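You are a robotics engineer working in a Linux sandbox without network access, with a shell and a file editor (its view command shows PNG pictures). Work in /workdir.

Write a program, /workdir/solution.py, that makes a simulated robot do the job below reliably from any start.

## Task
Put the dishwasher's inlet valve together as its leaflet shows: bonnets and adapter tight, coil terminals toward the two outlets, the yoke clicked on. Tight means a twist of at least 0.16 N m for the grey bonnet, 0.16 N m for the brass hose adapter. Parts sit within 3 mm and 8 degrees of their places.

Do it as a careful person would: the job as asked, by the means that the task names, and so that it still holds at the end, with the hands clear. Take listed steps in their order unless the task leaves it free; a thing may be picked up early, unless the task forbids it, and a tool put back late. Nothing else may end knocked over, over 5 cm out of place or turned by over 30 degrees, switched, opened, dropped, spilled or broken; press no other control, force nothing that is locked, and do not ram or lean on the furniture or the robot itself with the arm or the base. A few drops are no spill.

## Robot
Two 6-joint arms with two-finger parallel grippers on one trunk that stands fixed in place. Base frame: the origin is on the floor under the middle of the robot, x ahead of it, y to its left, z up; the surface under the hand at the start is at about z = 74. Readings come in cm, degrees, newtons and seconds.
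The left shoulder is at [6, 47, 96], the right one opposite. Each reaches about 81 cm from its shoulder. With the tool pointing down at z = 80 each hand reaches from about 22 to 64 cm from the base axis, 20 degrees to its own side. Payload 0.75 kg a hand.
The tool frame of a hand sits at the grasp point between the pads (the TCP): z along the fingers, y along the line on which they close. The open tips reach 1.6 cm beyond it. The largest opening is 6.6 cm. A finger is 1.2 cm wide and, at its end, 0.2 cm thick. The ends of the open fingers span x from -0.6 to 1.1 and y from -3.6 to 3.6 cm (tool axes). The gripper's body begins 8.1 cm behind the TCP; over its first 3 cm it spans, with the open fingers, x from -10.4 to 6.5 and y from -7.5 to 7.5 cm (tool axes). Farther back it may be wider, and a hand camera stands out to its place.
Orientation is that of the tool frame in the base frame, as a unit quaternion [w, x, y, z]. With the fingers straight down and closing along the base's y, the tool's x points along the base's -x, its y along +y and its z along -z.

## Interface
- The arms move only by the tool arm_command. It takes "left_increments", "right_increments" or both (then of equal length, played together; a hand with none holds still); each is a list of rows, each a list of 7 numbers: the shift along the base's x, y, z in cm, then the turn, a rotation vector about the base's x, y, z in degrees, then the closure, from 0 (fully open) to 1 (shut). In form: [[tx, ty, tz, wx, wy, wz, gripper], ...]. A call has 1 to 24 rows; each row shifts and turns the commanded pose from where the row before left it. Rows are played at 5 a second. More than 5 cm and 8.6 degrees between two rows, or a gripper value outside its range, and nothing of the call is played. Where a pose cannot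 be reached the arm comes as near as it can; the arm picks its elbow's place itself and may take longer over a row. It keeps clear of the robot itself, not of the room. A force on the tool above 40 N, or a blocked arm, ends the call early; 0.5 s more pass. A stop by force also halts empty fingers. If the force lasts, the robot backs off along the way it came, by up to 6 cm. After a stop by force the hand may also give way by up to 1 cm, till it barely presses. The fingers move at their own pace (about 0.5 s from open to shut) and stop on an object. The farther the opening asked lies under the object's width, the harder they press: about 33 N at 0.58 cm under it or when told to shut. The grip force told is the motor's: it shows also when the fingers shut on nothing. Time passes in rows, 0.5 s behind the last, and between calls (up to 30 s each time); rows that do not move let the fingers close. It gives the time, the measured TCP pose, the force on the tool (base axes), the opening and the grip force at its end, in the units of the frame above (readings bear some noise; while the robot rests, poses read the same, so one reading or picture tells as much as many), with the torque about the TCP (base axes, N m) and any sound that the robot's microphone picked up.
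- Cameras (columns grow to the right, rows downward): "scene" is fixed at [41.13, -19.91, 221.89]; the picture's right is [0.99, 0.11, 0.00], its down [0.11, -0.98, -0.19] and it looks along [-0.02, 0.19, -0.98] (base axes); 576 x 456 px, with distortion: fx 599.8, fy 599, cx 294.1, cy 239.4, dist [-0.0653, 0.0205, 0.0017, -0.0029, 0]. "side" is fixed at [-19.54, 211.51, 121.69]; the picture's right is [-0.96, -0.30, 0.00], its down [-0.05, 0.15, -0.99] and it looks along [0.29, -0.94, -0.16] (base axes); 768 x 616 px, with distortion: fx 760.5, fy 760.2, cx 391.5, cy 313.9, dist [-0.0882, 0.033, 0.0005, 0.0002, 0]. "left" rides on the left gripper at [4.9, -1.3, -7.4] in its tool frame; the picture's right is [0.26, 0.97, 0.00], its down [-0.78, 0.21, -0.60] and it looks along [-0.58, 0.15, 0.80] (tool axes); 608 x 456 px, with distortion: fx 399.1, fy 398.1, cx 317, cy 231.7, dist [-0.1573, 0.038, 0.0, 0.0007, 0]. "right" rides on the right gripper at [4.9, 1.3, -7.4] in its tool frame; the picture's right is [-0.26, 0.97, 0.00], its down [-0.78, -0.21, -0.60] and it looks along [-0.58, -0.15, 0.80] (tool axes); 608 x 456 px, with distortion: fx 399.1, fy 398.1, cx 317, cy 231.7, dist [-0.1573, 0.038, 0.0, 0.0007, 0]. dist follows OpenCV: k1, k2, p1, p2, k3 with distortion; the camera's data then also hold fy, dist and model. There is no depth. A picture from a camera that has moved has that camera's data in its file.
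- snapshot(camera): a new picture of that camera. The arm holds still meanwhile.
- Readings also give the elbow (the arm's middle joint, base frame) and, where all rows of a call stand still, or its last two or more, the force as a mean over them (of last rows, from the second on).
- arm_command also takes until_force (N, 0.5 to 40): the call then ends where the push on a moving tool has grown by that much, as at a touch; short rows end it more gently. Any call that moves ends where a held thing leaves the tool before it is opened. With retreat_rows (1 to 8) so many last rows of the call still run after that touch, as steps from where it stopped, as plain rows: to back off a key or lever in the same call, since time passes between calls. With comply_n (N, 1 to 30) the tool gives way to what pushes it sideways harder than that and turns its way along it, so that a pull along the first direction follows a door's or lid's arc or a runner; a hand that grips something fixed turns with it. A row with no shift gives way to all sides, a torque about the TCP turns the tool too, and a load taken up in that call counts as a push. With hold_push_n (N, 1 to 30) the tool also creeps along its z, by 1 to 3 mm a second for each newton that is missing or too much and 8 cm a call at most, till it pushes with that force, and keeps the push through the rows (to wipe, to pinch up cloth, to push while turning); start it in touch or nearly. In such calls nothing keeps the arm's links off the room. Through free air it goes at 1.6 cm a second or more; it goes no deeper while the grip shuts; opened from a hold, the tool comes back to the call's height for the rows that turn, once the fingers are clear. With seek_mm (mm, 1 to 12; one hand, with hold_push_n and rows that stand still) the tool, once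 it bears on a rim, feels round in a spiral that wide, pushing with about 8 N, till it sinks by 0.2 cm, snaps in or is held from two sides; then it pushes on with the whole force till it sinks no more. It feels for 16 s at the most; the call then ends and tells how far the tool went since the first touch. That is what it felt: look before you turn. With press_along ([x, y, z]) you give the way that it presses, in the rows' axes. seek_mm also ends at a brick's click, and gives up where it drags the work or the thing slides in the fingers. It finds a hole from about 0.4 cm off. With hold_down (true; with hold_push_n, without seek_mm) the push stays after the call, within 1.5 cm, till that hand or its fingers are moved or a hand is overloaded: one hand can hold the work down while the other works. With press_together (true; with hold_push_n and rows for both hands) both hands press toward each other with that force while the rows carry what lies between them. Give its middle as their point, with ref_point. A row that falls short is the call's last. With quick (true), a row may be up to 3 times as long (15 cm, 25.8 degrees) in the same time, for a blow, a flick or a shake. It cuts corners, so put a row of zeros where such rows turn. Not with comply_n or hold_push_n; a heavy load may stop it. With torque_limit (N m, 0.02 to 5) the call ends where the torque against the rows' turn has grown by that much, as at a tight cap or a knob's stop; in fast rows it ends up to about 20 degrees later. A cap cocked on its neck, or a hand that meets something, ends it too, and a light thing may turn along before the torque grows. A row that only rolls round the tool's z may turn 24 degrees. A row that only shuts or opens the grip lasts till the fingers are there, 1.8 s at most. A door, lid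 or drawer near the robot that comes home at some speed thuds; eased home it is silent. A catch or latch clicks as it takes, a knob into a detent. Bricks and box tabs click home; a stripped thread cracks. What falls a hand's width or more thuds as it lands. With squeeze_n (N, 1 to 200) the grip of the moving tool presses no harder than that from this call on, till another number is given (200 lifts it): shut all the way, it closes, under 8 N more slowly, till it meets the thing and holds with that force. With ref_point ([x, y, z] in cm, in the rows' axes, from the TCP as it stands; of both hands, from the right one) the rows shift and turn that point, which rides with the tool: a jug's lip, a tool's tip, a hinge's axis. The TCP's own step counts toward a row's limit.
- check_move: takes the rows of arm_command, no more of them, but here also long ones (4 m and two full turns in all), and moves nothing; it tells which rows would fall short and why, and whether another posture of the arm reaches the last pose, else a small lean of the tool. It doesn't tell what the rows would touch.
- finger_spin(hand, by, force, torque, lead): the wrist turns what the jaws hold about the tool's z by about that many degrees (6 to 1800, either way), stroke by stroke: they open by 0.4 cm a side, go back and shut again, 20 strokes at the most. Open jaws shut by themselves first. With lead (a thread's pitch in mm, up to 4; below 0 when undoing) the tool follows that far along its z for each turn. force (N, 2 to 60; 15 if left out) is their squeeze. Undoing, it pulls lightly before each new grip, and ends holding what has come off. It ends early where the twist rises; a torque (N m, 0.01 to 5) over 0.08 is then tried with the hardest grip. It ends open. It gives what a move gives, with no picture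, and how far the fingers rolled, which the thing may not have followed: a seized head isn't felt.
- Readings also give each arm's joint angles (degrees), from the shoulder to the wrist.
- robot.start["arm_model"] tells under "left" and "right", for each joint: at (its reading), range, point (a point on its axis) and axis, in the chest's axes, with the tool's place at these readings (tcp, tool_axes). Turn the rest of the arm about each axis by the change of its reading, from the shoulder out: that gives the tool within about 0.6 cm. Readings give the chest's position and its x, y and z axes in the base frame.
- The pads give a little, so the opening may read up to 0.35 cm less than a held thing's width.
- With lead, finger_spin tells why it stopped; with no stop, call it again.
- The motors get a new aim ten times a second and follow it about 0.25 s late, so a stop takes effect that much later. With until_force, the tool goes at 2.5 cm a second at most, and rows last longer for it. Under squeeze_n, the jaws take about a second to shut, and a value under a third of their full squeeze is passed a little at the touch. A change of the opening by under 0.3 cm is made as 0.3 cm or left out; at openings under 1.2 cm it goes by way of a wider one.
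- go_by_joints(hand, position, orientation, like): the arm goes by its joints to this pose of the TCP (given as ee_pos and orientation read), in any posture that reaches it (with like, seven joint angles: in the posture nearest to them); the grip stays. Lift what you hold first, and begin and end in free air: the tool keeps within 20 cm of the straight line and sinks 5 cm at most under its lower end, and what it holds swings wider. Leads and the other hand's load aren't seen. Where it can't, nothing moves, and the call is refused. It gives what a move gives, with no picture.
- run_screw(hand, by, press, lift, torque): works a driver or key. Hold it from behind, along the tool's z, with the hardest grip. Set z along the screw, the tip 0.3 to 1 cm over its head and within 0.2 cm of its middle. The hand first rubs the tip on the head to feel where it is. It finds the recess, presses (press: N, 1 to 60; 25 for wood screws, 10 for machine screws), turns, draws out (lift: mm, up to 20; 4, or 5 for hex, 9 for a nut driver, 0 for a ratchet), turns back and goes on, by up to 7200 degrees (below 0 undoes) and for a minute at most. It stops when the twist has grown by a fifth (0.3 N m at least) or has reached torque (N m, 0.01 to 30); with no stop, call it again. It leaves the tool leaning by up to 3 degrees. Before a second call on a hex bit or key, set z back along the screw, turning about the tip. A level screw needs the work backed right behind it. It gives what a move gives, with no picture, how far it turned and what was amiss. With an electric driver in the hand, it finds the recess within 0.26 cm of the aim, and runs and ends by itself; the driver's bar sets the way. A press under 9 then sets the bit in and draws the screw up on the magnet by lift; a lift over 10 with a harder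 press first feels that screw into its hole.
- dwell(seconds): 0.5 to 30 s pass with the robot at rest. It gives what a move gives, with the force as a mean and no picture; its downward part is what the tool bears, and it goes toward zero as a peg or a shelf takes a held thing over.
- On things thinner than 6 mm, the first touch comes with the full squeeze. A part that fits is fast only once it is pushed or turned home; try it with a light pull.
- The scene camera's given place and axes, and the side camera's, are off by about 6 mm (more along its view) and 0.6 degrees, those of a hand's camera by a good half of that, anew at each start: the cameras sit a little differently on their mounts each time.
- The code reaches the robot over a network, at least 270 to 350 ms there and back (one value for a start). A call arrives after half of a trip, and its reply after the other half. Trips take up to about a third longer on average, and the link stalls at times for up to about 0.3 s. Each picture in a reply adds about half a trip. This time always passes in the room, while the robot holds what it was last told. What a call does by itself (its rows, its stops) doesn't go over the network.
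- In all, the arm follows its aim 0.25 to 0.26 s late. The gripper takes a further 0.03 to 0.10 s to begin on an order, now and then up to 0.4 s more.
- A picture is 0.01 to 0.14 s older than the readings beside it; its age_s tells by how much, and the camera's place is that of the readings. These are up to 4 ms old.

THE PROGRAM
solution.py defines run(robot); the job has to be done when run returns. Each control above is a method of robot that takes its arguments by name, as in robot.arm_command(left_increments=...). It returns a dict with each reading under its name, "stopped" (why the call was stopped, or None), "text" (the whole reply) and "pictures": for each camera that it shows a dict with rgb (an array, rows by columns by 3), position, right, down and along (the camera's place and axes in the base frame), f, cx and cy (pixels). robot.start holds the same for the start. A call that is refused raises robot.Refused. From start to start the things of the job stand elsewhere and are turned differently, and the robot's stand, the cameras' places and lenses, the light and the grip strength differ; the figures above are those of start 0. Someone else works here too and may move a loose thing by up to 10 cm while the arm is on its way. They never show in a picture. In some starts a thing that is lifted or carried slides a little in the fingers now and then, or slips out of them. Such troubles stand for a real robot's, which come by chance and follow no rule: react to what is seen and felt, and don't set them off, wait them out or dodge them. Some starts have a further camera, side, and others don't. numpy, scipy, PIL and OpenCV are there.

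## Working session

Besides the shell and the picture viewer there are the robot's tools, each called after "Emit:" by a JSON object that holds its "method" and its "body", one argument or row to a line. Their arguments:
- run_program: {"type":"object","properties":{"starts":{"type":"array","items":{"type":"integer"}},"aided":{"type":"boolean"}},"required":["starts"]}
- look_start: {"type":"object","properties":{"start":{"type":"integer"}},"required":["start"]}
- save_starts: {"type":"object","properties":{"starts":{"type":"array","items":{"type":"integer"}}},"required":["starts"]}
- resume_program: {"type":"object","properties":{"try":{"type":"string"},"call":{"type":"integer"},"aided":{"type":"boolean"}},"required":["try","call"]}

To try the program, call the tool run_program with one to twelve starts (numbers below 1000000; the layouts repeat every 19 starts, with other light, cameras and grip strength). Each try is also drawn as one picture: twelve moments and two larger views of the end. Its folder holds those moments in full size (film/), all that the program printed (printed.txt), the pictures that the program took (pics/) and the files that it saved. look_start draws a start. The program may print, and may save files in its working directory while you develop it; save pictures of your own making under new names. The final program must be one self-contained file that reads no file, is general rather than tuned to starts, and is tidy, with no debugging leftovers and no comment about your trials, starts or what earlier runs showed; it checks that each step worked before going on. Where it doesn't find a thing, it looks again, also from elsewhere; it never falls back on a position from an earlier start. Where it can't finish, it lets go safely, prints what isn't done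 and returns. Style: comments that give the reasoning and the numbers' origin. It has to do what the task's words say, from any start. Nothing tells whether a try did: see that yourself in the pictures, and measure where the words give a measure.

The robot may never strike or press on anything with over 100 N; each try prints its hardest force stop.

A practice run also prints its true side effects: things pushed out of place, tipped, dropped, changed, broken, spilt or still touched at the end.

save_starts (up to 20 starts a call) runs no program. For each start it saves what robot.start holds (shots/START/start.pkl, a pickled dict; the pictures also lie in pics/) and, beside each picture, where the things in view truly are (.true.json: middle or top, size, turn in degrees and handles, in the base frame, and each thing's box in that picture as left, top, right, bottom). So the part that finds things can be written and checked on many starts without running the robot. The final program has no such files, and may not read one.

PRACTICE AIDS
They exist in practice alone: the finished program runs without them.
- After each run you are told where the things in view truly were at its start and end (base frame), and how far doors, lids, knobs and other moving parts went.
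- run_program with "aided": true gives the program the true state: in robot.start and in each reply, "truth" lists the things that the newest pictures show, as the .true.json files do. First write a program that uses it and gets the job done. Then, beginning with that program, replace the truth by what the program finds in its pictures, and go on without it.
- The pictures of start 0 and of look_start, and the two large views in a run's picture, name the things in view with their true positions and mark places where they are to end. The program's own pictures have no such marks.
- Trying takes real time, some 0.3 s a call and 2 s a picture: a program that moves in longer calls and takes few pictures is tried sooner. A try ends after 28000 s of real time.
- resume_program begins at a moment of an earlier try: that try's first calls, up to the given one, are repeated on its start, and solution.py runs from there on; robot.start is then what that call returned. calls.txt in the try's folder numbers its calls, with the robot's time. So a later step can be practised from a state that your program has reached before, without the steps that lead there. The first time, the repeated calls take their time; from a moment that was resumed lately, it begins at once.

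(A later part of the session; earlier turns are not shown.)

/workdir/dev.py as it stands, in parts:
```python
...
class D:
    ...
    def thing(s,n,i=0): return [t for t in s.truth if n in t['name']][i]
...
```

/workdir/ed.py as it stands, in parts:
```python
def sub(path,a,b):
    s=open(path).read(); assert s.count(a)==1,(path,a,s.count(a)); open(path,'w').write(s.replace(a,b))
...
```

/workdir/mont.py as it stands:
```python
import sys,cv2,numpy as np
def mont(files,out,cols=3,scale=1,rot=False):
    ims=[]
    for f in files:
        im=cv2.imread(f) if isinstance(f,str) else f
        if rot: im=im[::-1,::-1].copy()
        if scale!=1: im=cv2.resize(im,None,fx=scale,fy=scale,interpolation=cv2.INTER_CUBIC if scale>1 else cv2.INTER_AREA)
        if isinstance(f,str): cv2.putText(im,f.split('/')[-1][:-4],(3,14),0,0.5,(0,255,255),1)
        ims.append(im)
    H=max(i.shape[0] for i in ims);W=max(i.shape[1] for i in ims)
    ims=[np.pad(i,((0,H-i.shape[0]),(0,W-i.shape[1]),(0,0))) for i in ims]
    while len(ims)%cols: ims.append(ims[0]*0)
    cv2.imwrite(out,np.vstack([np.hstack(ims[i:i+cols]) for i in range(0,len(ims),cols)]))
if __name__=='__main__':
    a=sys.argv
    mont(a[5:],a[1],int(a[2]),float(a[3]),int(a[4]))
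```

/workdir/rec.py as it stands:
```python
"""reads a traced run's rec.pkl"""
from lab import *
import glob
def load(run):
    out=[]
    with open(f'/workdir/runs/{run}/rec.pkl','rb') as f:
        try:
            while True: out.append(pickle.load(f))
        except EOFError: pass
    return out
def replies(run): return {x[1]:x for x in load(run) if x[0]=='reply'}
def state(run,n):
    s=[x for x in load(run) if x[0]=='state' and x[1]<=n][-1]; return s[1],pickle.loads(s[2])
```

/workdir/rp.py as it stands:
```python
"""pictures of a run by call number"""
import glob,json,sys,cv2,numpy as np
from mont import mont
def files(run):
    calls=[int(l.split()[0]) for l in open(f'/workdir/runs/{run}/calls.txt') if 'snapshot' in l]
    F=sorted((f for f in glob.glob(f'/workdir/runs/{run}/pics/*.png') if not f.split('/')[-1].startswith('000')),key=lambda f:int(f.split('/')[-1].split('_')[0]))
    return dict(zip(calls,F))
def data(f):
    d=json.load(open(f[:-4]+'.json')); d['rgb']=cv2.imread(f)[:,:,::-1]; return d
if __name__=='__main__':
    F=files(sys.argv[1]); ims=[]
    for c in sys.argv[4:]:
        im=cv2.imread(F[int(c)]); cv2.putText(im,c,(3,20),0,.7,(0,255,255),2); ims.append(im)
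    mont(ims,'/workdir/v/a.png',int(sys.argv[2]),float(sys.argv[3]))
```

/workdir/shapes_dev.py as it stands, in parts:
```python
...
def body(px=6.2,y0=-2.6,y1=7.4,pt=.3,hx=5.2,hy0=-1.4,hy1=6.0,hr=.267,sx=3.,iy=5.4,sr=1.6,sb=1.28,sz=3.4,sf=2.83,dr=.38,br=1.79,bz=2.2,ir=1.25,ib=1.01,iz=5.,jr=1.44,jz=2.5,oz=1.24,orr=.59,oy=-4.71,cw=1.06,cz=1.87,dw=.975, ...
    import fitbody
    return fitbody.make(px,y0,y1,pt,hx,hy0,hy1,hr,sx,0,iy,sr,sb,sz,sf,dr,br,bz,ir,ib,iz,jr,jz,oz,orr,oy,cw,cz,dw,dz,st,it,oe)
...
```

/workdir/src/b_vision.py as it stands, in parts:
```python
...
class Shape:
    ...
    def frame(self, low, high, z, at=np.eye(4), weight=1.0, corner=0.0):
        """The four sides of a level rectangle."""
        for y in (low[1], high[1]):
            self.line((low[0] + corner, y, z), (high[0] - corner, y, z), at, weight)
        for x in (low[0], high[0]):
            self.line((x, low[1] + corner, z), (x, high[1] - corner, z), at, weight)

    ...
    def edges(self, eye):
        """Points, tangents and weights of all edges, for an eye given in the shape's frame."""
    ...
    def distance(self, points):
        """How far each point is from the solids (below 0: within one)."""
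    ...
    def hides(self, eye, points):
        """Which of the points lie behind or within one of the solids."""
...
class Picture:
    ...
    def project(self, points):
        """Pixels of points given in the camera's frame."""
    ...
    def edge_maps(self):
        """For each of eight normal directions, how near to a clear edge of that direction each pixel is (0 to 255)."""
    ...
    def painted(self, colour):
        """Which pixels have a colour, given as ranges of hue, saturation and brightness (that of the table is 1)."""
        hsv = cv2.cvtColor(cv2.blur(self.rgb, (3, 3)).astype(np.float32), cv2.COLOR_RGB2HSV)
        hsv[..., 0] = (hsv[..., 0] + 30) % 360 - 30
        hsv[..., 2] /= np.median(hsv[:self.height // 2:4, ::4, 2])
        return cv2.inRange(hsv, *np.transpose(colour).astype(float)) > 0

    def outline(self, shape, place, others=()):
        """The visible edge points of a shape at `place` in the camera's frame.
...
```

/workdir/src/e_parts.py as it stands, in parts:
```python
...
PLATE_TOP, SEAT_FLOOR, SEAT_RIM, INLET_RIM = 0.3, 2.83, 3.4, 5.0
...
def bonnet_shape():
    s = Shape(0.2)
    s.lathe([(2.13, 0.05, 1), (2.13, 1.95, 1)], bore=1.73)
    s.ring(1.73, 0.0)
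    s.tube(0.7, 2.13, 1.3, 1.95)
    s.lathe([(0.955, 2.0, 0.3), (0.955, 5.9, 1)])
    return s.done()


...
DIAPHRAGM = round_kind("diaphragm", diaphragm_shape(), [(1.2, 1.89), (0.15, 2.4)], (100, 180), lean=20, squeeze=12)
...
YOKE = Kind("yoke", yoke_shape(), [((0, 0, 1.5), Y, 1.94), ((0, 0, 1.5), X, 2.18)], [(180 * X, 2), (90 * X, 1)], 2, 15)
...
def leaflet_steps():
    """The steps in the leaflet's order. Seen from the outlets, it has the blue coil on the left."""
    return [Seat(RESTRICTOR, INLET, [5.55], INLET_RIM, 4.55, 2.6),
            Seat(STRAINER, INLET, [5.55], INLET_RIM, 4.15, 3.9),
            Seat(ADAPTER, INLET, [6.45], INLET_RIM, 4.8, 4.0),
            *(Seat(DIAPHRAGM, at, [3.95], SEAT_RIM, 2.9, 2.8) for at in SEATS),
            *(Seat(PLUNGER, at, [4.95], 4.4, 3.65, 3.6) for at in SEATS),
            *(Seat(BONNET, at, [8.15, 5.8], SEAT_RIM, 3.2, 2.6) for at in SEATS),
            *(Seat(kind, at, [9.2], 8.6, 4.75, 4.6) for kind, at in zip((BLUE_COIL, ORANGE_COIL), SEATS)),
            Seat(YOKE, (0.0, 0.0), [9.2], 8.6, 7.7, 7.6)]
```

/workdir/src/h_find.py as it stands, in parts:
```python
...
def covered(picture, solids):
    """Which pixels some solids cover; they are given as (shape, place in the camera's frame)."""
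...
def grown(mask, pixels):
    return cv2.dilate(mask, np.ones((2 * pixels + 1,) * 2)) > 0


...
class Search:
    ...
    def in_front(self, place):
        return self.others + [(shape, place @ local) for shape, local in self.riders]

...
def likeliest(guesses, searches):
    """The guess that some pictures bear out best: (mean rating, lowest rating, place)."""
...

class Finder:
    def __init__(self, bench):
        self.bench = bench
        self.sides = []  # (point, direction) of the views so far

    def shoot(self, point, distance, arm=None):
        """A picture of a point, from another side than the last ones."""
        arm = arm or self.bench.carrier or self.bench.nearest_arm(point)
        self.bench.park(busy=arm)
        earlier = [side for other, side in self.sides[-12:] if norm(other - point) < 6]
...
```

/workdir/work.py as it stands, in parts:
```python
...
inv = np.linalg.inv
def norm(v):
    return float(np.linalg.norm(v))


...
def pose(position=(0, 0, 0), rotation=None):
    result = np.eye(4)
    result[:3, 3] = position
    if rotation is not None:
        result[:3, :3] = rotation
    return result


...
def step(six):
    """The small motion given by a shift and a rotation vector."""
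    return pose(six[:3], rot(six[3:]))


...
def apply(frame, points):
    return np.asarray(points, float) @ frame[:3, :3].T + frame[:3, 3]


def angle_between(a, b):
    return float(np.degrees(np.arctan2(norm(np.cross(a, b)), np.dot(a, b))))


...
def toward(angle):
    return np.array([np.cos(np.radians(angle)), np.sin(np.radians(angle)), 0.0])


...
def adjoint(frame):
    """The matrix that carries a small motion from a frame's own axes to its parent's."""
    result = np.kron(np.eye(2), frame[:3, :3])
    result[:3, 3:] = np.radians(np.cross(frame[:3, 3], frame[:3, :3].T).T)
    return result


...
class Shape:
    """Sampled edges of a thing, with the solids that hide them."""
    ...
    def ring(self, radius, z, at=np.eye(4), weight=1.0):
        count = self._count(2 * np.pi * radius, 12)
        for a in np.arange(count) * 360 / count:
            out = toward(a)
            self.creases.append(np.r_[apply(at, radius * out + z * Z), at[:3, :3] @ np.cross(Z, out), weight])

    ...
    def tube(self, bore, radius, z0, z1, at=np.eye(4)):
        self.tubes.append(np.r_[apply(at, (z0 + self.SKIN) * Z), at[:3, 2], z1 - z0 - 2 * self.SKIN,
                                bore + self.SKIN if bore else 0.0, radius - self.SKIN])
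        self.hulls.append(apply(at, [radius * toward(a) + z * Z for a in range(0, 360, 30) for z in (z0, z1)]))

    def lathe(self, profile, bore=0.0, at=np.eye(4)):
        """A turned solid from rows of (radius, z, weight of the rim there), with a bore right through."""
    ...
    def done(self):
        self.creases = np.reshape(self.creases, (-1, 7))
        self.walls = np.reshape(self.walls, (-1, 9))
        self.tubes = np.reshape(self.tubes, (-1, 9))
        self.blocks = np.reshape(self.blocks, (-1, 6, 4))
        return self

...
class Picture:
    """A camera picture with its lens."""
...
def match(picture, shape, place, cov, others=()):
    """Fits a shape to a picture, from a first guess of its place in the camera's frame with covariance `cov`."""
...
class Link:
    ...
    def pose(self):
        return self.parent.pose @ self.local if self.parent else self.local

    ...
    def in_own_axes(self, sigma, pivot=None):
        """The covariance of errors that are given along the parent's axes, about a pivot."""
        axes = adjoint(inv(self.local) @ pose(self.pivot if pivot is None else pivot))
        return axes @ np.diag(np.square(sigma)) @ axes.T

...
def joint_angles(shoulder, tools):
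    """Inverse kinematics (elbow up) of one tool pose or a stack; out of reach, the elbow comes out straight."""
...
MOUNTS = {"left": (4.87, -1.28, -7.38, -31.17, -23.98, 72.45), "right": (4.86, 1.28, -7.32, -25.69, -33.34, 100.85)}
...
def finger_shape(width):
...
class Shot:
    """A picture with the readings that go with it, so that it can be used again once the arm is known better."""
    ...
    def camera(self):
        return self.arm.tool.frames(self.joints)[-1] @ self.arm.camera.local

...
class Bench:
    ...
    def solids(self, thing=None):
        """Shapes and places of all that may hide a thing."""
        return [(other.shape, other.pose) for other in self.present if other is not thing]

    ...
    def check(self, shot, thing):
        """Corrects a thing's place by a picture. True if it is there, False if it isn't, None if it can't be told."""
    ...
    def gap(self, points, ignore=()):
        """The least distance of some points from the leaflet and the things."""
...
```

```bash
cd /workdir; sed -n 1,374p src/b_vision.py
```

```text
# ----------------------------------------------------------------------------
# Edge models, and how they are matched to a picture
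# ----------------------------------------------------------------------------
class Shape:
    """Sampled edges of a thing, with the solids that hide them."""

    SKIN = 0.03  # solids are shrunk by this much, so that they don't hide their own edges

    def __init__(self, spacing=0.25):
        self.spacing = spacing
        self.creases = []  # point, tangent, weight
        self.walls = []    # point on the axis, axis, radius, slope, weight
        self.tubes = []    # foot, axis, length, bore radius, outer radius
        self.blocks = []   # rows of (outward normal, offset)
        self.hulls = []    # points that span each solid

    def _count(self, length, least):
        return max(least, int(length / self.spacing + 0.5))

    def ring(self, radius, z, at=np.eye(4), weight=1.0):
        count = self._count(2 * np.pi * radius, 12)
        for a in np.arange(count) * 360 / count:
            out = toward(a)
            self.creases.append(np.r_[apply(at, radius * out + z * Z), at[:3, :3] @ np.cross(Z, out), weight])

    def line(self, a, b, at=np.eye(4), weight=1.0):
        a, b = apply(at, [a, b])
        count = self._count(norm(b - a) / 1.5, 2)
        for s in (np.arange(count) + 0.5) / count:
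            self.creases.append(np.r_[a + s * (b - a), unit(b - a), weight])

    def wall(self, r0, z0, r1, z1, at=np.eye(4), weight=1.0):
        """A cone or cylinder, of which the two outlines are seen."""
        count = self._count(z1 - z0, 2)
        for s in (np.arange(count) + 0.5) / count:
            self.walls.append(np.r_[apply(at, (z0 + s * (z1 - z0)) * Z), at[:3, 2],
                                    r0 + s * (r1 - r0), (r1 - r0) / (z1 - z0), weight])

    def tube(self, bore, radius, z0, z1, at=np.eye(4)):
        self.tubes.append(np.r_[apply(at, (z0 + self.SKIN) * Z), at[:3, 2], z1 - z0 - 2 * self.SKIN,
                                bore + self.SKIN if bore else 0.0, radius - self.SKIN])
        self.hulls.append(apply(at, [radius * toward(a) + z * Z for a in range(0, 360, 30) for z in (z0, z1)]))

    def lathe(self, profile, bore=0.0, at=np.eye(4)):
        """A turned solid from rows of (radius, z, weight of the rim there), with a bore right through."""
        for radius, z, weight in profile:
            if weight:
                self.ring(radius, z, at, weight)
        for (r0, z0, _), (r1, z1, _) in zip(profile, profile[1:]):
            if z1 - z0 > 0.25 and r0 == r1:
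                self.wall(r0, z0, r1, z1, at)
            if z1 - z0 > 2 * self.SKIN:
                self.tube(bore, min(r0, r1), z0, z1, at)

    def block(self, low, high):
        self.frustum(*((low[0], high[0], low[1], high[1], z) for z in (low[2], high[2])))

    def frustum(self, near, far):
        """A solid between two level rectangles, each given as (x0, x1, y0, y1, z)."""
        corners = np.array([[(r[i], r[j], r[4]) for i, j in ((0, 2), (1, 2), (1, 3), (0, 3))] for r in (near, far)])
        faces = [*corners[:, :3], *([corners[0, i - 1], corners[0, i], corners[1, i]] for i in range(4))]
        rows = []
        for a, b, c in faces:
            normal = unit(np.cross(b - a, c - a))
            normal *= np.sign(normal @ (a - corners.mean((0, 1))))
            rows.append(np.r_[normal, normal @ a - self.SKIN])
        self.blocks.append(np.array(rows))
        # Points all over it, since the corners of a large one may lie outside a picture.
        grid = np.linspace(corners[0], corners[1], 9)
        grid = np.linspace(grid[:, :2], grid[:, :1:-1], 9)
        self.hulls.append(np.linspace(grid[:, :, 0], grid[:, :, 1], 5).reshape(-1, 3))

    def frame(self, low, high, z, at=np.eye(4), weight=1.0, corner=0.0):
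        """The four sides of a level rectangle."""
        for y in (low[1], high[1]):
            self.line((low[0] + corner, y, z), (high[0] - corner, y, z), at, weight)
        for x in (low[0], high[0]):
            self.line((x, low[1] + corner, z), (x, high[1] - corner, z), at, weight)

    def box(self, low, high, weight=1.0, corner=0.0, foot=True):
        """A box; a rounded edge is drawn where its bulge lies, 0.3 radii inside the sharp one."""
        low, high = np.add(low, 0.3 * corner), np.subtract(high, 0.3 * corner)
        self.block(low, high)
        for z in (low[2], high[2])[0 if foot else 1:]:
            self.frame(low, high, z, weight=weight, corner=corner)
        for x in (low[0], high[0]):
            for y in (low[1], high[1]):
                self.line((x, y, low[2] + corner), (x, y, high[2] - corner), weight=weight)

    def done(self):
        self.creases = np.reshape(self.creases, (-1, 7))
        self.walls = np.reshape(self.walls, (-1, 9))
        self.tubes = np.reshape(self.tubes, (-1, 9))
        self.blocks = np.reshape(self.blocks, (-1, 6, 4))
        return self

    def edges(self, eye):
        """Points, tangents and weights of all edges, for an eye given in the shape's frame."""
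        centre, axis, (radius, slope, weight) = self.walls[:, :3], self.walls[:, 3:6], self.walls[:, 6:].T
        height = np.sum((eye - centre) * axis, 1)
        out = eye - centre - height[:, None] * axis
        distance = np.linalg.norm(out, axis=1) + 1e-9
        out /= distance[:, None]
        cos = (radius + slope * height) / distance
        sin = np.sqrt(np.clip(1 - cos ** 2, 0, 1))
        rows = [self.creases]
        for side in (-1, 1):
            spoke = cos[:, None] * out + side * sin[:, None] * np.cross(axis, out)
            rows.append(np.c_[centre + radius[:, None] * spoke, axis + slope[:, None] * spoke, weight * (sin > 0)])
        rows = np.concatenate(rows)
        return rows[:, :3], rows[:, 3:6], rows[:, 6]

    def distance(self, points):
        """How far each point is from the solids (below 0: within one)."""
        result = np.full(len(points), np.inf)
        if len(self.tubes):
            axis, (length, bore, radius) = self.tubes[:, 3:6], self.tubes[:, 6:].T
            out = points[:, None] - self.tubes[:, :3]
            z = np.sum(out * axis, 2)
            r = np.sqrt(np.maximum(np.sum(out * out, 2) - z * z, 0))
            gaps = np.stack([np.maximum(r - radius, np.where(bore > 0, bore - r, -np.inf)),
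                             np.maximum(-z, z - length)], -1)
            result = self._beyond(gaps)
        if len(self.blocks):
            gaps = np.einsum("pk,bfk->pbf", points, self.blocks[..., :3]) - self.blocks[..., 3]
            result = np.minimum(result, self._beyond(gaps))
        return result - self.SKIN

    @staticmethod
    def _beyond(gaps):
        return (np.linalg.norm(gaps.clip(min=0), axis=2) + gaps.max(2).clip(max=0)).min(1)

    def hides(self, eye, points):
        """Which of the points lie behind or within one of the solids."""
        rays = points - eye
        hidden = np.zeros(len(points), bool)
        if len(self.tubes):
            axis, (length, bore, radius) = self.tubes[:, 3:6], self.tubes[:, 6:].T
            start = eye - self.tubes[:, :3]
            z0, dz = np.sum(start * axis, 1), rays @ axis.T + 1e-9
            a = np.sum(rays ** 2, 1)[:, None] - dz ** 2 + 1e-9
            b = (rays @ start.T - z0 * dz) / a
            c = b * b - (np.sum(start ** 2, 1) - z0 ** 2) / a
            outer, inner = (np.sqrt(np.maximum(c + r ** 2 / a, 0)) for r in (radius, bore))
            enter = np.maximum(np.maximum(np.minimum(-z0 / dz, (length - z0) / dz), -b - outer), 0)
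            leave = np.minimum(np.minimum(np.maximum(-z0 / dz, (length - z0) / dz), outer - b), 1)
            hidden |= np.any((leave > enter + 1e-6) & ((enter < -b - inner) | (leave > inner - b)), 1)
        if len(self.blocks):
            normals = self.blocks[..., :3]
            speed = (rays @ normals.reshape(-1, 3).T).reshape(len(points), len(normals), 6) + 1e-9
            cut = (self.blocks[..., 3] - normals @ eye) / speed
            hidden |= np.any(np.where(speed > 0, cut, 1).min(2).clip(max=1)
                             > np.where(speed < 0, cut, 0).max(2).clip(min=0), 1)
        return hidden


class Picture:
    """A camera picture with its lens."""

    def __init__(self, data):
        self.rgb = np.ascontiguousarray(data["rgb"])
        self.height, self.width = self.rgb.shape[:2]
        self.focal = np.array([data["f"], data.get("fy", data["f"])])
        self.centre = np.array([data["cx"], data["cy"]])
        self.dist = np.array(data.get("dist", np.zeros(5)), float)
        self.given = pose(data["position"], Rotation.from_matrix(
            np.c_[data["right"], data["down"], data["along"]]).as_matrix())

    @functools.lru_cache(maxsize=5)  # many pictures are kept, but few are worked on at a time
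    def gradients(self):
        """Gradients to the right and downward in three planes, as multiples of the picture's grain."""
        # Brightness and two colour differences; shadows leave no edge in the latter, so they count more.
        mix = np.array([[0.33, 0.34, 0.33], [0.8, -0.8, 0.0], [0.4, 0.4, -0.8]], np.float32)
        planes = cv2.GaussianBlur(cv2.transform(self.rgb.astype(np.float32), mix), (0, 0), 0.7)
        planes[..., 1:] = cv2.GaussianBlur(planes[..., 1:], (0, 0), 0.7)
        du, dv = (cv2.Scharr(planes, -1, k, 1 - k, scale=1 / 32) for k in (1, 0))
        # Most of a picture is plain, so the median gradient measures the grain.
        grain = float(np.median(np.linalg.norm(du[::3, ::3], axis=2))) + 0.15
        return du / grain, dv / grain

    def project(self, points):
        """Pixels of points given in the camera's frame."""
        points = np.asarray(points, float)
        xy = np.clip(points[..., :2] / np.maximum(points[..., 2:], 0.1), -1.5, 1.5)
        x, y = xy[..., 0], xy[..., 1]
        k1, k2, p1, p2, k3 = self.dist
        r2 = x * x + y * y
        scale = 1 + r2 * (k1 + r2 * (k2 + r2 * k3))
        return self.centre + self.focal * np.stack([x * scale + 2 * p1 * x * y + p2 * (r2 + 2 * x * x),
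                                                    y * scale + 2 * p2 * x * y + p1 * (r2 + 2 * y * y)], -1)

    def rays(self, pixels):
        pixels = np.asarray(pixels, float)
        rays = np.concatenate([(pixels - self.centre) / self.focal, np.ones(pixels.shape[:-1] + (1,))], -1)
        for _ in range(10):
            rays[..., :2] += (pixels - self.project(rays)) / self.focal
        return rays

    def inside(self, pixels, margin=3):
        return np.all((pixels > margin) & (pixels < (self.width - 1 - margin, self.height - 1 - margin)), -1)

    @staticmethod
    def sample(image, pixels):
        return cv2.remap(image, pixels.astype(np.float32), None, cv2.INTER_LINEAR, borderMode=cv2.BORDER_REPLICATE)

    def strength(self, pixels, normals):
        """How strong an edge with the given normal is at each pixel (one row of pixels to a normal)."""
        along = normals[:, None, ::-1] * (1, -1)
        du, dv = (sum(self.sample(g, pixels + k * along) for k in (-1.2, 0, 1.2)) / 3 for g in self.gradients())
        nu, nv = normals[:, None, :1], normals[:, None, 1:]
        across, askew = np.sum((du * nu + dv * nv) ** 2, 2), np.sum((du * nv - dv * nu) ** 2, 2)
        return np.sqrt(np.maximum(across - 2 * askew, 0))

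    def nearest_edges(self, pixels, normals, reach):
        """For each pixel the offset along its normal to the likeliest edge, and that edge's quality (0 to 1)."""
        pitch = 0.5 if reach < 5 else 1.0
        offsets = np.arange(-reach - pitch, reach + 1.5 * pitch, pitch)
        s = self.strength(pixels[:, None] + offsets[:, None] * normals[:, None], normals)
        before, here, after = s[:, :-2], s[:, 1:-1], s[:, 2:]
        merit = ((here > before) & (here >= after)) * np.sqrt(np.clip(here - 2, 0, 30))
        merit *= np.exp(-(offsets[1:-1] / reach) ** 2)
        rows, best = np.arange(len(s)), merit.argmax(1)
        before, here, after = before[rows, best], here[rows, best], after[rows, best]
        fine = (after - before) / np.maximum(4 * here - 2 * before - 2 * after, 1e-6)
        return offsets[best + 1] + pitch * fine.clip(-1, 1), (merit[rows, best] > 0) * np.clip((here - 2) / 4, 0, 1)

    @functools.lru_cache(maxsize=8)
    def edge_maps(self):
        """For each of eight normal directions, how near to a clear edge of that direction each pixel is (0 to 255)."""
        du, dv = self.gradients()
        uu, uv, vv = (np.sum(a * b, 2) for a, b in ((du, du), (du, dv), (dv, dv)))
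        maps = []
        for angle in np.arange(8) * 22.5:
            c, s, _ = toward(angle)
            across = np.float32(c * c) * uu + np.float32(2 * c * s) * uv + np.float32(s * s) * vv
            level = np.sqrt(np.maximum(across - 5 * (uu + vv - across), 0))
            level = cv2.dilate(np.clip(level / 4 - 0.5, 0, 1), np.ones((3, 3)))
            maps.append((255 * cv2.GaussianBlur(level, (0, 0), 1.0)).astype(np.uint8))
        return np.array(maps)

    def any_edge(self):
        return self.edge_maps().max(0)

    def best_shifts(self, pixels, normals, weights, reach, stride=1):
        """The mean match of an outline for each shift of up to `reach` strides (rows, columns).

        With longer strides, the edges are thickened to suit.
        """
        pixels, span = np.round(pixels).astype(int), 2 * reach * stride + 1
        low, size = pixels.min(0), np.ptp(pixels, axis=0) + span
        crop = np.c_[np.eye(2), reach * stride - low]
        maps = [cv2.dilate(cv2.warpAffine(m, crop, tuple(size), flags=cv2.INTER_NEAREST), np.ones((2 * stride - 1,) * 2))
                for m in self.edge_maps()]
        bins = np.round(np.arctan2(normals[:, 1], normals[:, 0]) * 8 / np.pi).astype(int) % 8
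        total = np.zeros((2 * reach + 1,) * 2, np.float32)
        for (u, v), k, weight in zip(pixels - low, bins, weights):
            total += np.float32(weight) * maps[k][v:v + span:stride, u:u + span:stride]
        return total / (255 * weights.sum())

    def painted(self, colour):
        """Which pixels have a colour, given as ranges of hue, saturation and brightness (that of the table is 1)."""
        hsv = cv2.cvtColor(cv2.blur(self.rgb, (3, 3)).astype(np.float32), cv2.COLOR_RGB2HSV)
        hsv[..., 0] = (hsv[..., 0] + 30) % 360 - 30
        hsv[..., 2] /= np.median(hsv[:self.height // 2:4, ::4, 2])
        return cv2.inRange(hsv, *np.transpose(colour).astype(float)) > 0

    def outline(self, shape, place, others=()):
        """The visible edge points of a shape at `place` in the camera's frame.

        `others` lists (shape, place) of what may stand in front. Returns the points' indices, the points
        in the shape's frame, their pixels, their normals in the picture and their weights.
        """
        eye = inv(place)[:3, 3]
        points, tangents, weights = shape.edges(eye)
        seen = apply(place, points)
        pixels = self.project(seen)
        keep = np.flatnonzero(self.inside(pixels) & (seen[:, 2] > 1) & (weights > 0))
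        for other, other_place in [(shape, place), *others]:
            if len(keep):
                back = inv(other_place)
                keep = keep[~other.hides(back[:3, 3], apply(back, seen[keep]))]
        along = self.project(seen[keep] + 0.01 * tangents[keep] @ place[:3, :3].T) - pixels[keep]
        normals = along[:, ::-1] * (1, -1) / (np.linalg.norm(along, axis=1, keepdims=True) + 1e-9)
        return keep, points[keep], pixels[keep], normals, weights[keep]

    def slopes(self, place, points, normals):
        """Pixels moved along the normals for each cm and degree that the shape moves in its own frame."""
        seen = apply(place, points)
        base = self.project(seen)
        by_shift = np.stack([np.sum((self.project(seen + 0.01 * axis) - base) * normals, 1) * 100
                             for axis in place[:3, :3].T], 1)
        return np.c_[by_shift, np.radians(np.cross(points, by_shift))]


def robust(residuals, scale):
    """Tukey's weights."""
    return np.clip(1 - (residuals / scale) ** 2, 0, 1) ** 2


def rough_match(picture, shape, place, cov, others):
    """The likeliest change of a place that is too vague for the nearest edges to be the right ones.

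    The outline is slid about as a whole, for a few values of what else changes it most (as a rule its turn).
    """
    _, points, _, normals, _ = picture.outline(shape, place, others)
    middle = np.tile(points.mean(0), (2, 1))
    gain, slopes = picture.slopes(place, middle, np.eye(2)), picture.slopes(place, points, normals)
    scatter = gain @ cov @ gain.T + np.eye(2)
    by_shift = cov @ gain.T @ inv(scatter)
    remaining = cov - by_shift @ gain @ cov
    root = np.linalg.cholesky(remaining + 1e-8 * np.eye(6))
    _, sizes, modes = np.linalg.svd(slopes @ root, full_matrices=False)
    mode, count = root @ modes[0], min(int(1.2 * sizes[0] / np.sqrt(len(points))), 20)
    reach = int(min(3 * np.sqrt(scatter.diagonal().max()) + 2, 90))
    shifts = np.stack(np.meshgrid(*[np.arange(-reach, reach + 1)] * 2), -1)
    unlikely = np.sum(shifts @ inv(scatter) * shifts, 2)
    best = (-np.inf, np.zeros(6), np.zeros(2))
    for sigmas in np.arange(-count, count + 1) * 2.5 / (count + 0.5):
        _, _, pixels, normals, weights = picture.outline(shape, place @ step(sigmas * mode), others)
        if len(pixels) < 8:
            continue
        merit = picture.best_shifts(pixels, normals, weights, reach) - 0.006 * (unlikely + sigmas ** 2)
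        if merit.max() > best[0]:
            best = (merit.max(), sigmas * mode, shifts.reshape(-1, 2)[merit.argmax()])
    _, change, moved = best
    aim = picture.project(apply(place @ step(change), middle[0])) + moved
    for _ in range(3):
        change = change + by_shift @ (aim - picture.project(apply(place @ step(change), middle[0])))
    return change


def reading_noise(place):
    """Covariance that the unsteadiness of a camera's read pose (0.15 mm, 0.04 degrees) gives to a place seen."""
    carry = adjoint(inv(place))
    return carry @ np.diag(np.square([0.015] * 3 + [0.04] * 3)) @ carry.T


# place: in the camera's frame. support: the share of the visible outline that lies on edges.
# in_view: the visible share of the outline. points: how many of its points that is.
Match = collections.namedtuple("Match", "place information support in_view points")


def match(picture, shape, place, cov, others=()):
    """Fits a shape to a picture, from a first guess of its place in the camera's frame with covariance `cov`."""
    eye = inv(place)[:3, 3]
    points, _, weights = shape.edges(eye)
    free = min(weights[~shape.hides(eye, points)].sum(), 150)  # of a large thing, a part is as good as all
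    _, points, pixels, normals, weights = picture.outline(shape, place, others)
    if len(points) < 8:
        return Match(place, np.zeros((6, 6)), 0.0, 0.0, 0.0)
    slopes = picture.slopes(place, points, normals)
    doubt = np.sqrt(np.sum(slopes @ cov * slopes, 1))
    change = rough_match(picture, shape, place, cov, others) if doubt.max() > 2 else np.zeros(6)
    for reach in [r for r in (8, 6, 4.5, 3.5) if r < doubt.max()] + [2.5, 2, 2]:
        here = place @ step(change)
        _, points, pixels, normals, weights = picture.outline(shape, here, others)
        if len(points) < 8:
            return Match(place, np.zeros((6, 6)), 0.0, 0.0, 0.0)
        offsets, quality = picture.nearest_edges(pixels, normals, reach)
        slopes = picture.slopes(here, points, normals)
        wanted = offsets + slopes @ change
        for scale in (1.5, 1.0, 0.7, 0.6):
            # An edge is good to a third of the reach, or 0.7 pixels in the last rounds.
            trust = weights * quality * robust(wanted - slopes @ change, scale * reach) / (reach / 3) ** 2
            information = slopes.T @ (slopes * trust[:, None])
            change = cov @ np.linalg.solve(np.eye(6) + information @ cov, slopes.T @ (trust * wanted))
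    support = np.sum(weights * quality * robust(wanted - slopes @ change, 2.0)) / weights.sum()
    # Errors of the model and of shading are shared by neighbouring points: count them as 20 at the most.
    information *= min(1.0, 20 / max(support * weights.sum(), 1))
    information = np.linalg.solve(np.eye(6) + information @ reading_noise(place), information)
    return Match(place @ step(change), information, support, weights.sum() / max(free, 1e-6), weights.sum())
```

```bash
cd /workdir; rm -f v/a.png; python3 - <<'E'
from rp import *
ims=[]
for run,c in (('039_start27',1055),('039_start27',1057),('043_start23',465),('043_start23',467),('043_start14',907),('043_start25',535)):
    F=files(run); k=min(x for x in F if x>=c); im=cv2.imread(F[k]); cv2.putText(im,f'{run} {k}',(3,20),0,.6,(0,255,255),2); ims.append(im)
mont(ims,'/workdir/v/a.png',3,0.8)
E
```

```text
(no output)
```

View /workdir/v/a.png

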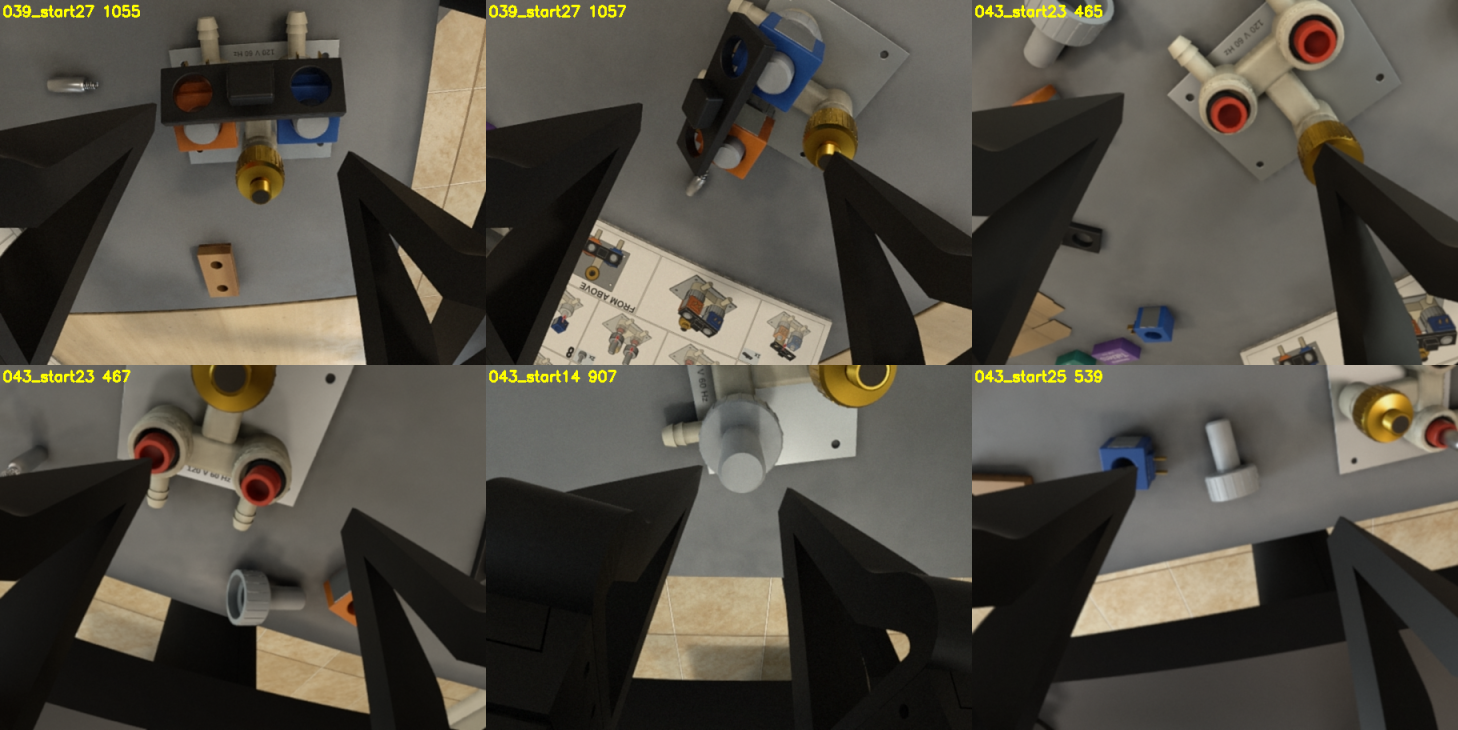

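```bash
cd /workdir; cp -r src /tmp/src_bak5; cat > t.py <<'E'
from rec import *
import rp,re
def shape(R,r):
    s = Shape(0.2)
    s.lathe([(R, 0.05, 1), (R, 1.95, 1)], bore=1.73)
    s.ring(1.73, 0.0)
    s.tube(0.7, R, 1.3, 1.95)
    s.lathe([(r, 2.0, 0.3), (r, 5.9, 1)])
    return s.done()
S={k:shape(*k) for k in ((2.13,.955),(2.115,.955),(2.13,.945),(2.115,.948),(2.10,.95))}
out={k:[] for k in S}
for s in (14,19,21,23,24,26,28,30):
    run=f'043_start{s}'; F=rp.files(run); L=load(run)
    for x in L:
        if x[0]=='state':
            job=pickle.loads(x[2]); a=job.bench.carrier
            if a and a.held.kind is BONNET and abs(a.held.local[2,2])>.99:
                n=[c for c in F if c>x[1]][2]; pic=Picture(rp.data(F[n])); place=inv(a.camera.local)@a.held.local
                oth=[(finger_shape(round(a.width,1)),inv(a.camera.local))]
                cov=a.held.in_own_axes(np.array([.1,.02,.2,.5,1,.5]))
                ref=None
                for k,sh in S.items():
                    m=match(pic,sh,place,cov,oth); m=match(pic,sh,m.place,cov,oth); p=(a.camera.local@m.place)[:3,3]
                    if ref is None: ref=p
                    out[k].append(np.r_[(p-ref)*10,m.support])
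for k,v in out.items(): print(k,len(v),np.median(v,0))
E
python3 t.py
```

```text
(2.13, 0.955) 19 [0.  0.  0.  0.7]
(2.115, 0.955) 19 [ 0.26 -0.08 -0.24  0.71]
(2.13, 0.945) 19 [ 0.03 -0.01 -0.58  0.69]
(2.115, 0.948) 19 [ 0.28 -0.09 -0.59  0.69]
(2.1, 0.95) 19 [ 0.53 -0.15 -0.7   0.7 ]
```

```bash
cd /workdir; cat src/a_geom.py src/c_belief.py; cat ed.py; grep -n "def place_of" -A14 shapes_dev.py
```

```text
import collections
import contextlib
import functools
import itertools

import cv2
import numpy as np
from scipy.spatial import ConvexHull
from scipy.spatial.transform import Rotation

# ----------------------------------------------------------------------------
# Poses are 4 x 4 matrices; lengths are in cm and angles in degrees.
# ----------------------------------------------------------------------------
X, Y, Z = np.eye(3)
inv = np.linalg.inv


def norm(v):
    return float(np.linalg.norm(v))


def unit(v):
    return np.asarray(v, float) / max(norm(v), 1e-9)


def wrap(angle, period=360.0):
    return (angle + period / 2) % period - period / 2


def rot(vector):
    """Rotation matrix of a rotation vector."""
    return cv2.Rodrigues(np.radians(np.asarray(vector, float)))[0]


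def rotvec(matrix):
    return np.degrees(Rotation.from_matrix(matrix[:3, :3]).as_rotvec())


def pose(position=(0, 0, 0), rotation=None):
    result = np.eye(4)
    result[:3, 3] = position
    if rotation is not None:
        result[:3, :3] = rotation
    return result


def shift(x=0.0, y=0.0, z=0.0):
    return pose((x, y, z))


def turn(vector):
    return pose(rotation=rot(vector))


def step(six):
    """The small motion given by a shift and a rotation vector."""
    return pose(six[:3], rot(six[3:]))


def six(motion):
    return np.r_[motion[:3, 3], rotvec(motion)]


def apply(frame, points):
    return np.asarray(points, float) @ frame[:3, :3].T + frame[:3, 3]


def angle_between(a, b):
    return float(np.degrees(np.arctan2(norm(np.cross(a, b)), np.dot(a, b))))


def swing(a, b):
    """The shortest rotation that takes direction a to direction b."""
    return rot(unit(np.cross(a, b)) * angle_between(a, b))


def heading(v):
    return float(np.degrees(np.arctan2(v[1], v[0])))


def toward(angle):
    return np.array([np.cos(np.radians(angle)), np.sin(np.radians(angle)), 0.0])


def cheapest(costs, limit=None):
    """Indices of the finite costs, cheapest first."""
    order = np.argsort(costs, axis=None)[:limit]
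    return [np.unravel_index(i, costs.shape) for i in order[np.isfinite(costs.flat[order])]]


def adjoint(frame):
    """The matrix that carries a small motion from a frame's own axes to its parent's."""
    result = np.kron(np.eye(2), frame[:3, :3])
    result[:3, 3:] = np.radians(np.cross(frame[:3, 3], frame[:3, :3].T).T)
    return result


# ----------------------------------------------------------------------------
# One Kalman filter holds the errors of both arms and the poses of all things.
# Each picture thus calibrates the arm while it places the things in view.
# ----------------------------------------------------------------------------
class Belief:
    def __init__(self):
        self.links = []
        self.cov = np.zeros((0, 0))

    def add(self, link, sigma):
        """Makes room for a link's six unknowns and returns their place in the state."""
        self.links.append(link)
        self.cov = np.pad(self.cov, (0, 6))
        self.cov[-6:, -6:] = np.diag(np.square(sigma))
        return slice(len(self.cov) - 6, len(self.cov))

    def relation(self, link, reference):
        """A link's pose in the reference's frame (None: the base frame), and its slopes by the state."""
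        place, slopes = link.chain()
        if reference is not None:
            origin, origin_slopes = reference.chain()
            place = inv(origin) @ place
            slopes = slopes - adjoint(inv(place)) @ origin_slopes
        return place, slopes

    def spread(self, link, reference):
        slopes = self.relation(link, reference)[1]
        return slopes @ self.cov @ slopes.T

    def surprise(self, link, reference, measured, information):
        """By how many standard deviations a measured pose differs from the expected one."""
        place, slopes = self.relation(link, reference)
        error = six(inv(place) @ measured)
        weight = np.linalg.solve(np.eye(6) + information @ slopes @ self.cov @ slopes.T, information)
        return float(np.sqrt(abs(error @ weight @ error)))

    def update(self, link, reference, measured, information):
        place, slopes = self.relation(link, reference)
        cross = self.cov @ slopes.T
        gain = cross @ np.linalg.solve(np.eye(6) + information @ slopes @ cross, information)
        change = gain @ six(inv(place) @ measured)
        self.cov -= gain @ cross.T
        self.cov = (self.cov + self.cov.T) / 2
        for each in self.links:
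            each.correct(change[each.index])


class Link:
    """An uncertain pose, fixed to a parent link or (None) to the base frame."""

    def __init__(self, belief, parent, local, sigma):
        self.belief, self.parent, self.local = belief, parent, local
        self.index = belief.add(self, sigma)

    def correct(self, change):
        self.local = self.local @ step(change)

    def parent_chain(self):
        return self.parent.chain() if self.parent else (np.eye(4), np.zeros((6, len(self.belief.cov))))

    def chain(self):
        """The pose in the base frame, and how it moves in its own axes with each number of the state."""
        origin, slopes = self.parent_chain()
        slopes = adjoint(inv(self.local)) @ slopes
        slopes[:, self.index] += np.eye(6)
        return origin @ self.local, slopes

    @property
    def pose(self):
        return self.parent.pose @ self.local if self.parent else self.local

    def attach(self, parent):
        """Hands the link over to another parent without moving it."""
        self.local, slopes = self.belief.relation(self, parent)
        self.parent = parent
        cov = self.belief.cov
        cov[self.index] = slopes @ cov
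        cov[:, self.index] = cov @ slopes.T

    @property
    def pivot(self):
        """The point in the parent's frame about which the link is apt to turn."""
        return self.local[:3, 3]

    def in_own_axes(self, sigma, pivot=None):
        """The covariance of errors that are given along the parent's axes, about a pivot."""
        axes = adjoint(inv(self.local) @ pose(self.pivot if pivot is None else pivot))
        return axes @ np.diag(np.square(sigma)) @ axes.T

    def loosen(self, sigma, pivot=None):
        self.belief.cov[self.index, self.index] += self.in_own_axes(sigma, pivot)

    def reset(self, parent, local, sigma):
        self.parent, self.local = parent, local
        self.belief.cov[self.index] = self.belief.cov[:, self.index] = 0
        self.loosen(sigma)
def sub(path,a,b):
    s=open(path).read(); assert s.count(a)==1,(path,a,s.count(a)); open(path,'w').write(s.replace(a,b))
def between(path,a,b,new):
    s=open(path).read(); assert s.count(a)==1,(path,a,s.count(a)); i=s.index(a); k=s.index(b,i+1) if b else len(s); open(path,'w').write(s[:i]+new+s[k:])
35:def place_of(t):
36-    k=kind_of(t); R=rot([0,0,t['yaw']])
37-    if k=='bonnet' and t['tilt']>20: R=R@rot([0,t['tilt'],0])
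38-    c={'body':(0,1.35,2.5),'coil':(0,-.75,1.5)}.get(k,(0,0,t['size'][2]/2))
39-    return pose(t['centre'],R)@pose(np.negative(c))
```

```bash
cd /workdir; python3 - <<'E'
from ed import *
# bonnet size and rim
sub('src/e_parts.py','''    s.lathe([(2.13, 0.05, 1), (2.13, 1.95, 1)], bore=1.73)
    s.ring(1.73, 0.0)
    s.tube(0.7, 2.13, 1.3, 1.95)
    s.lathe([(0.955, 2.0, 0.3), (0.955, 5.9, 1)])''','''    s.lathe([(2.115, 0.05, 1), (2.115, 1.95, 1)], bore=1.73)
    s.ring(1.73, 0.0)
    s.tube(0.7, 2.115, 1.3, 1.95)
    s.lathe([(0.945, 2.0, 0.3), (0.945, 5.9, 1)])''')
sub('src/e_parts.py','[8.15, 5.8], SEAT_RIM, 3.2, 2.6)','[8.15, 5.8], 3.5, 3.2, 2.6)')
# direction bins shared
sub('src/b_vision.py','''        bins = np.round(np.arctan2(normals[:, 1], normals[:, 0]) * 8 / np.pi).astype(int) % 8
        total = np.zeros((2 * reach + 1,) * 2, np.float32)
        for (u, v), k, weight in zip(pixels - low, bins, weights):''','''        total = np.zeros((2 * reach + 1,) * 2, np.float32)
        for (u, v), k, weight in zip(pixels - low, direction_bins(normals), weights):''')
sub('src/b_vision.py','''class Picture:
    """A camera picture''','''def direction_bins(normals):
    """Which of a picture's eight edge maps each normal belongs to."""
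    return np.round(np.arctan2(normals[..., 1], normals[..., 0]) * 8 / np.pi).astype(int) % 8


class Picture:
    """A camera picture''')
sub('src/h_find.py','''class Finder:
''','''# Directions spread evenly over a ball, along a spiral that advances by the golden angle.
BALL = np.array([np.sqrt(1 - z * z) * toward(137.508 * k) + z * Z for k, z in enumerate(np.linspace(-1, 1, 200))])


@functools.lru_cache(maxsize=None)
def sketches(kind):
    """For each direction of BALL, 48 points of the outline seen from there: (place from the middle, tangent)."""
    rows = []
    for eye in kind.middle + 20 * BALL:
        points, tangents, weights = kind.shape.edges(eye)
        sums = np.cumsum(weights * ~kind.shape.hides(eye, points))
        rows.append(np.c_[points - kind.middle, tangents][np.searchsorted(sums, np.linspace(0.01, 0.99, 48) * sums[-1])])
    return np.array(rows)


class ValveSearch:
    """The search in one picture for a part that has fallen on the valve, where it may lie anyhow."""

    def __init__(self, bench, shot, thing):
        self.shot, self.picture, self.kind = shot, shot.picture, thing.kind
        self.others = shot.in_front(bench.solids(thing))
        self.free = ~grown(covered(self.picture, self.others[:1]), 5)
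        self.painted = self.picture.painted(self.kind.colour) & self.free
        known = np.zeros_like(self.picture.edge_maps())
        for shape, place in self.others[1:]:
            _, _, pixels, normals, _ = self.picture.outline(shape, place, self.others)
            u, v = pixels.astype(int).T
            known[(direction_bins(normals) + [[-1], [0], [1]]) % 8, v, u] = 1
        strange = [(edges > 180) & self.free & ~grown(mask, 5) for edges, mask in zip(self.picture.edge_maps(), known)]
        self.gaps = [cv2.distanceTransform(np.uint8(~edges), cv2.DIST_L2, 3) for edges in strange]

    def indices(self, points):
        """Rows and columns of points in the camera's frame."""
        pixels = self.picture.project(points).astype(int)
        return pixels[..., 1].clip(0, self.picture.height - 1), pixels[..., 0].clip(0, self.picture.width - 1)

    @functools.lru_cache(maxsize=3)
    def nearness(self, blur):
        """For each direction, how much nearer each pixel is to an edge that no known thing explains than others are."""
        maps = [np.exp(-gaps / np.float32(blur)) for gaps in self.gaps]
        return np.array([each - 0.7 * cv2.blur(each, (45, 45)) for each in maps])

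    def merits(self, turns, middles, blur):
        """A quick rating of many poses, by strange edges within about `blur` pixels of the outline and by colour."""
        back = inv(self.shot.camera)
        turns, middles = back[:3, :3] @ turns, apply(back, middles)[:, None]
        sketch = sketches(self.kind)[np.argmin((middles @ turns)[:, 0] @ BALL.T, 1)]
        points, tangents = (sketch[..., k:k + 3] @ turns.swapaxes(1, 2) for k in (0, 3))
        bins = direction_bins(np.cross(middles + points, tangents))
        return (self.nearness(blur)[(bins, *self.indices(middles + points))].mean(1)
                + 0.3 * self.painted[self.indices(middles + 0.7 * points[:, ::3])].mean(1))

    def fit(self, place, cov):
        return match(self.picture, self.kind.shape, inv(self.shot.camera) @ place, cov, self.others)

    def rate(self, place):
        """How well a place is borne out (0 to 1), and by how many points of the outline."""
        seen = self.fit(place, np.diag(np.square([0.02, 0.02, 0.02, 0.5, 0.5, 0.5])))
        points = self.picture.outline(self.kind.shape, seen.place, self.others)[1]
        colour = self.painted[self.indices(apply(seen.place, 0.8 * points + 0.2 * self.kind.middle))]
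        return seen.support * min(colour.sum() / (len(colour) + 1) / 0.4, 1), seen.points


def lodged_guesses(bench, kind, searches):
    """Poses on the valve that some pictures suggest. Many random ones climb uphill, and ever fewer are kept."""
    random = np.random.default_rng(0)
    middles = apply(bench.body.pose, random.uniform((-9, -7, 0.5), (9, 10, 11), (30000, 3)))
    gaps = np.min([shape.distance(apply(inv(place), middles)) for shape, place in bench.solids()], 0)
    colour = np.mean([cv2.blur(np.float32(search.painted), (25, 25))[search.indices(apply(inv(search.shot.camera), middles))]
                      for search in searches], 0)
    odds = (gaps > 0) * (gaps < kind.radius) * (colour ** 3 + 1e-4)
    middles = random.choice(middles, 60000, p=odds / odds.sum()) + random.normal(0, 0.25, (60000, 3))
    turns = Rotation.from_quat(random.normal(size=(60000, 4))).as_matrix()[:, None]
    middles = middles[:, None]
    for count, blur in ((2000, 8), (1000, 8), (500, 5), (250, 5), (120, 3), (60, 3), (60, 2), (60, 2)):
        merits = np.concatenate([sum(search.merits(*batch, blur) for search in searches) for batch in zip(
            np.array_split(turns.reshape(-1, 3, 3), 30), np.array_split(middles.reshape(-1, 3), 30))])
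        merits = merits.reshape(len(turns), -1)
        kept = np.argsort(-merits.max(1))[:count]
        turns, middles = (each[kept, merits[kept].argmax(1), None] for each in (turns, middles))
        steps = random.normal(0, blur, (count, 20, 6)) * (np.arange(20) > 0)[:, None]
        turns = Rotation.from_rotvec(steps[..., 3:].reshape(-1, 3) * 1.3, degrees=True).as_matrix().reshape(-1, 20, 3, 3) @ turns
        middles = middles + 0.035 * steps[..., :3]
    guesses = []
    for turned, middle in zip(turns[:, 0], middles[:, 0]):
        place = pose(middle, turned) @ pose(-kind.middle)
        if all(np.abs(apply(inv(other) @ place @ spin, kind.points[::9]) - kind.points[::9]).max() > 0.8
               for other in guesses for spin in kind.spins):
            guesses.append(place)
    return guesses[:10]


def settled(place, searches):
    """A rough place, fitted to one picture after the other."""
    axes = adjoint(pose(searches[0].kind.middle))
    for scale in (1, 0.4):
        cov = axes @ np.diag(np.square(np.multiply(scale, [0.15, 0.15, 0.15, 5, 5, 5]))) @ axes.T
        for search in searches:
            seen = search.fit(place, cov)
            place, cov = search.shot.camera @ seen.place, inv(inv(cov) + seen.information / 10)
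    return place


class Finder:
''')
E
sh build.sh
cat > lt.py <<'E'
"""offline test of the search on the valve"""
from rec import *
import rp,time
def shot_of(bench,f):
    d=rp.data(f); name='left' if 'left' in f else 'right'; arm=bench.arms[name]; s=Shot.__new__(Shot); s.arm=arm; s.picture=Picture(d)
    s.joints=joint_angles(arm.shoulder,s.picture.given@inv(step(MOUNTS[name]))); s.width=6.6; return s
def draw(searches,kind,places):
    ims=[]
    for s in searches:
        im=s.picture.rgb[:,:,::-1].copy()
        for p,c in zip(places,((255,0,255),(0,255,0))):
            for u in s.picture.outline(kind.shape,inv(s.shot.camera)@p,s.others)[2]: cv2.circle(im,tuple(np.round(u).astype(int).tolist()),1,c,-1)
        ims.append(im)
    return ims
def case(run,n,calls,kind,pick=None,show=True):
    _,job=state(run,n); b=job.bench; F=rp.files(run); shots=[shot_of(b,F[c]) for c in calls]
    t=[t for t in b.things if t.kind is kind]; t=t[0] if pick is None else min(t,key=lambda t:norm(t.middle-pick)); t.lost=True
    for s in shots: b.check(s,b.body)
    t0=time.process_time(); S=[ValveSearch(b,s,t) for s in shots]; Gs=lodged_guesses(b,kind,S); t1=time.process_time()
    Gs=[settled(g,S) for g in Gs]
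    for g in Gs if show else []:
        r=np.array([s.rate(g) for s in S]); print('  ',apply(inv(b.body.pose)@g,kind.middle),'tilt %.0f'%angle_between(g[:3,2],Z),r[:,0],r[:,1].round(),'gap %.2f'%b.gap(apply(g,kind.points),[t]))
    best=likeliest(Gs,S); print(run,kind.name,best[:2],'cpu %.1f %.1f'%(t1-t0,time.process_time()-t1))
    return draw(S,kind,[best[2]])
if __name__=='__main__':
    ims=case('039_start27',1050,(1055,1057),YOKE)+case('043_start23',462,(462,465,467),DIAPHRAGM,np.array([38.5,7.7,78]))
    rp.mont(ims,'v/a.png',3,.8)
E
rm -f v/a.png; python3 lt.py
```

```text
   [ 0.15 -2.27  8.53] tilt 41 [0.79 0.71] [196. 196.] gap 0.01
   [ 0.13 -1.45  7.76] tilt 154 [0.12 0.39] [181. 196.] gap -0.12
   [ 0.12 -1.95  8.76] tilt 26 [0.16 0.39] [197. 198.] gap -0.13
   [ 0.13 -1.82  7.79] tilt 165 [0.58 0.24] [181. 187.] gap -0.35
   [ 0.15 -1.53  7.7 ] tilt 139 [0.83 0.67] [181. 198.] gap -0.00
   [ 0.13 -1.45  7.76] tilt 154 [0.12 0.39] [181. 196.] gap -0.12
   [ 0.15 -2.27  8.53] tilt 41 [0.79 0.71] [196. 196.] gap 0.01
   [ 0.13 -1.82  7.8 ] tilt 165 [0.58 0.24] [181. 187.] gap -0.35
   [ 0.12 -1.95  8.76] tilt 26 [0.15 0.39] [197. 198.] gap -0.13
   [ 0.13 -1.45  7.76] tilt 154 [0.12 0.39] [181. 196.] gap -0.12
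039_start27 yoke (np.float64(0.7527300622593527), np.float64(0.7111501300407138)) cpu 3.5 2.1
   [ 3.   -0.    3.95] tilt 19 [0.82 0.79 0.87] [150. 145. 141.] gap -0.01
   [ 3.   -0.    3.95] tilt 19 [0.83 0.79 0.86] [150. 144. 141.] gap -0.00
043_start23 diaphragm (np.float64(0.8274746203119058), np.float64(0.7916176189658803)) cpu 4.6 0.3
```

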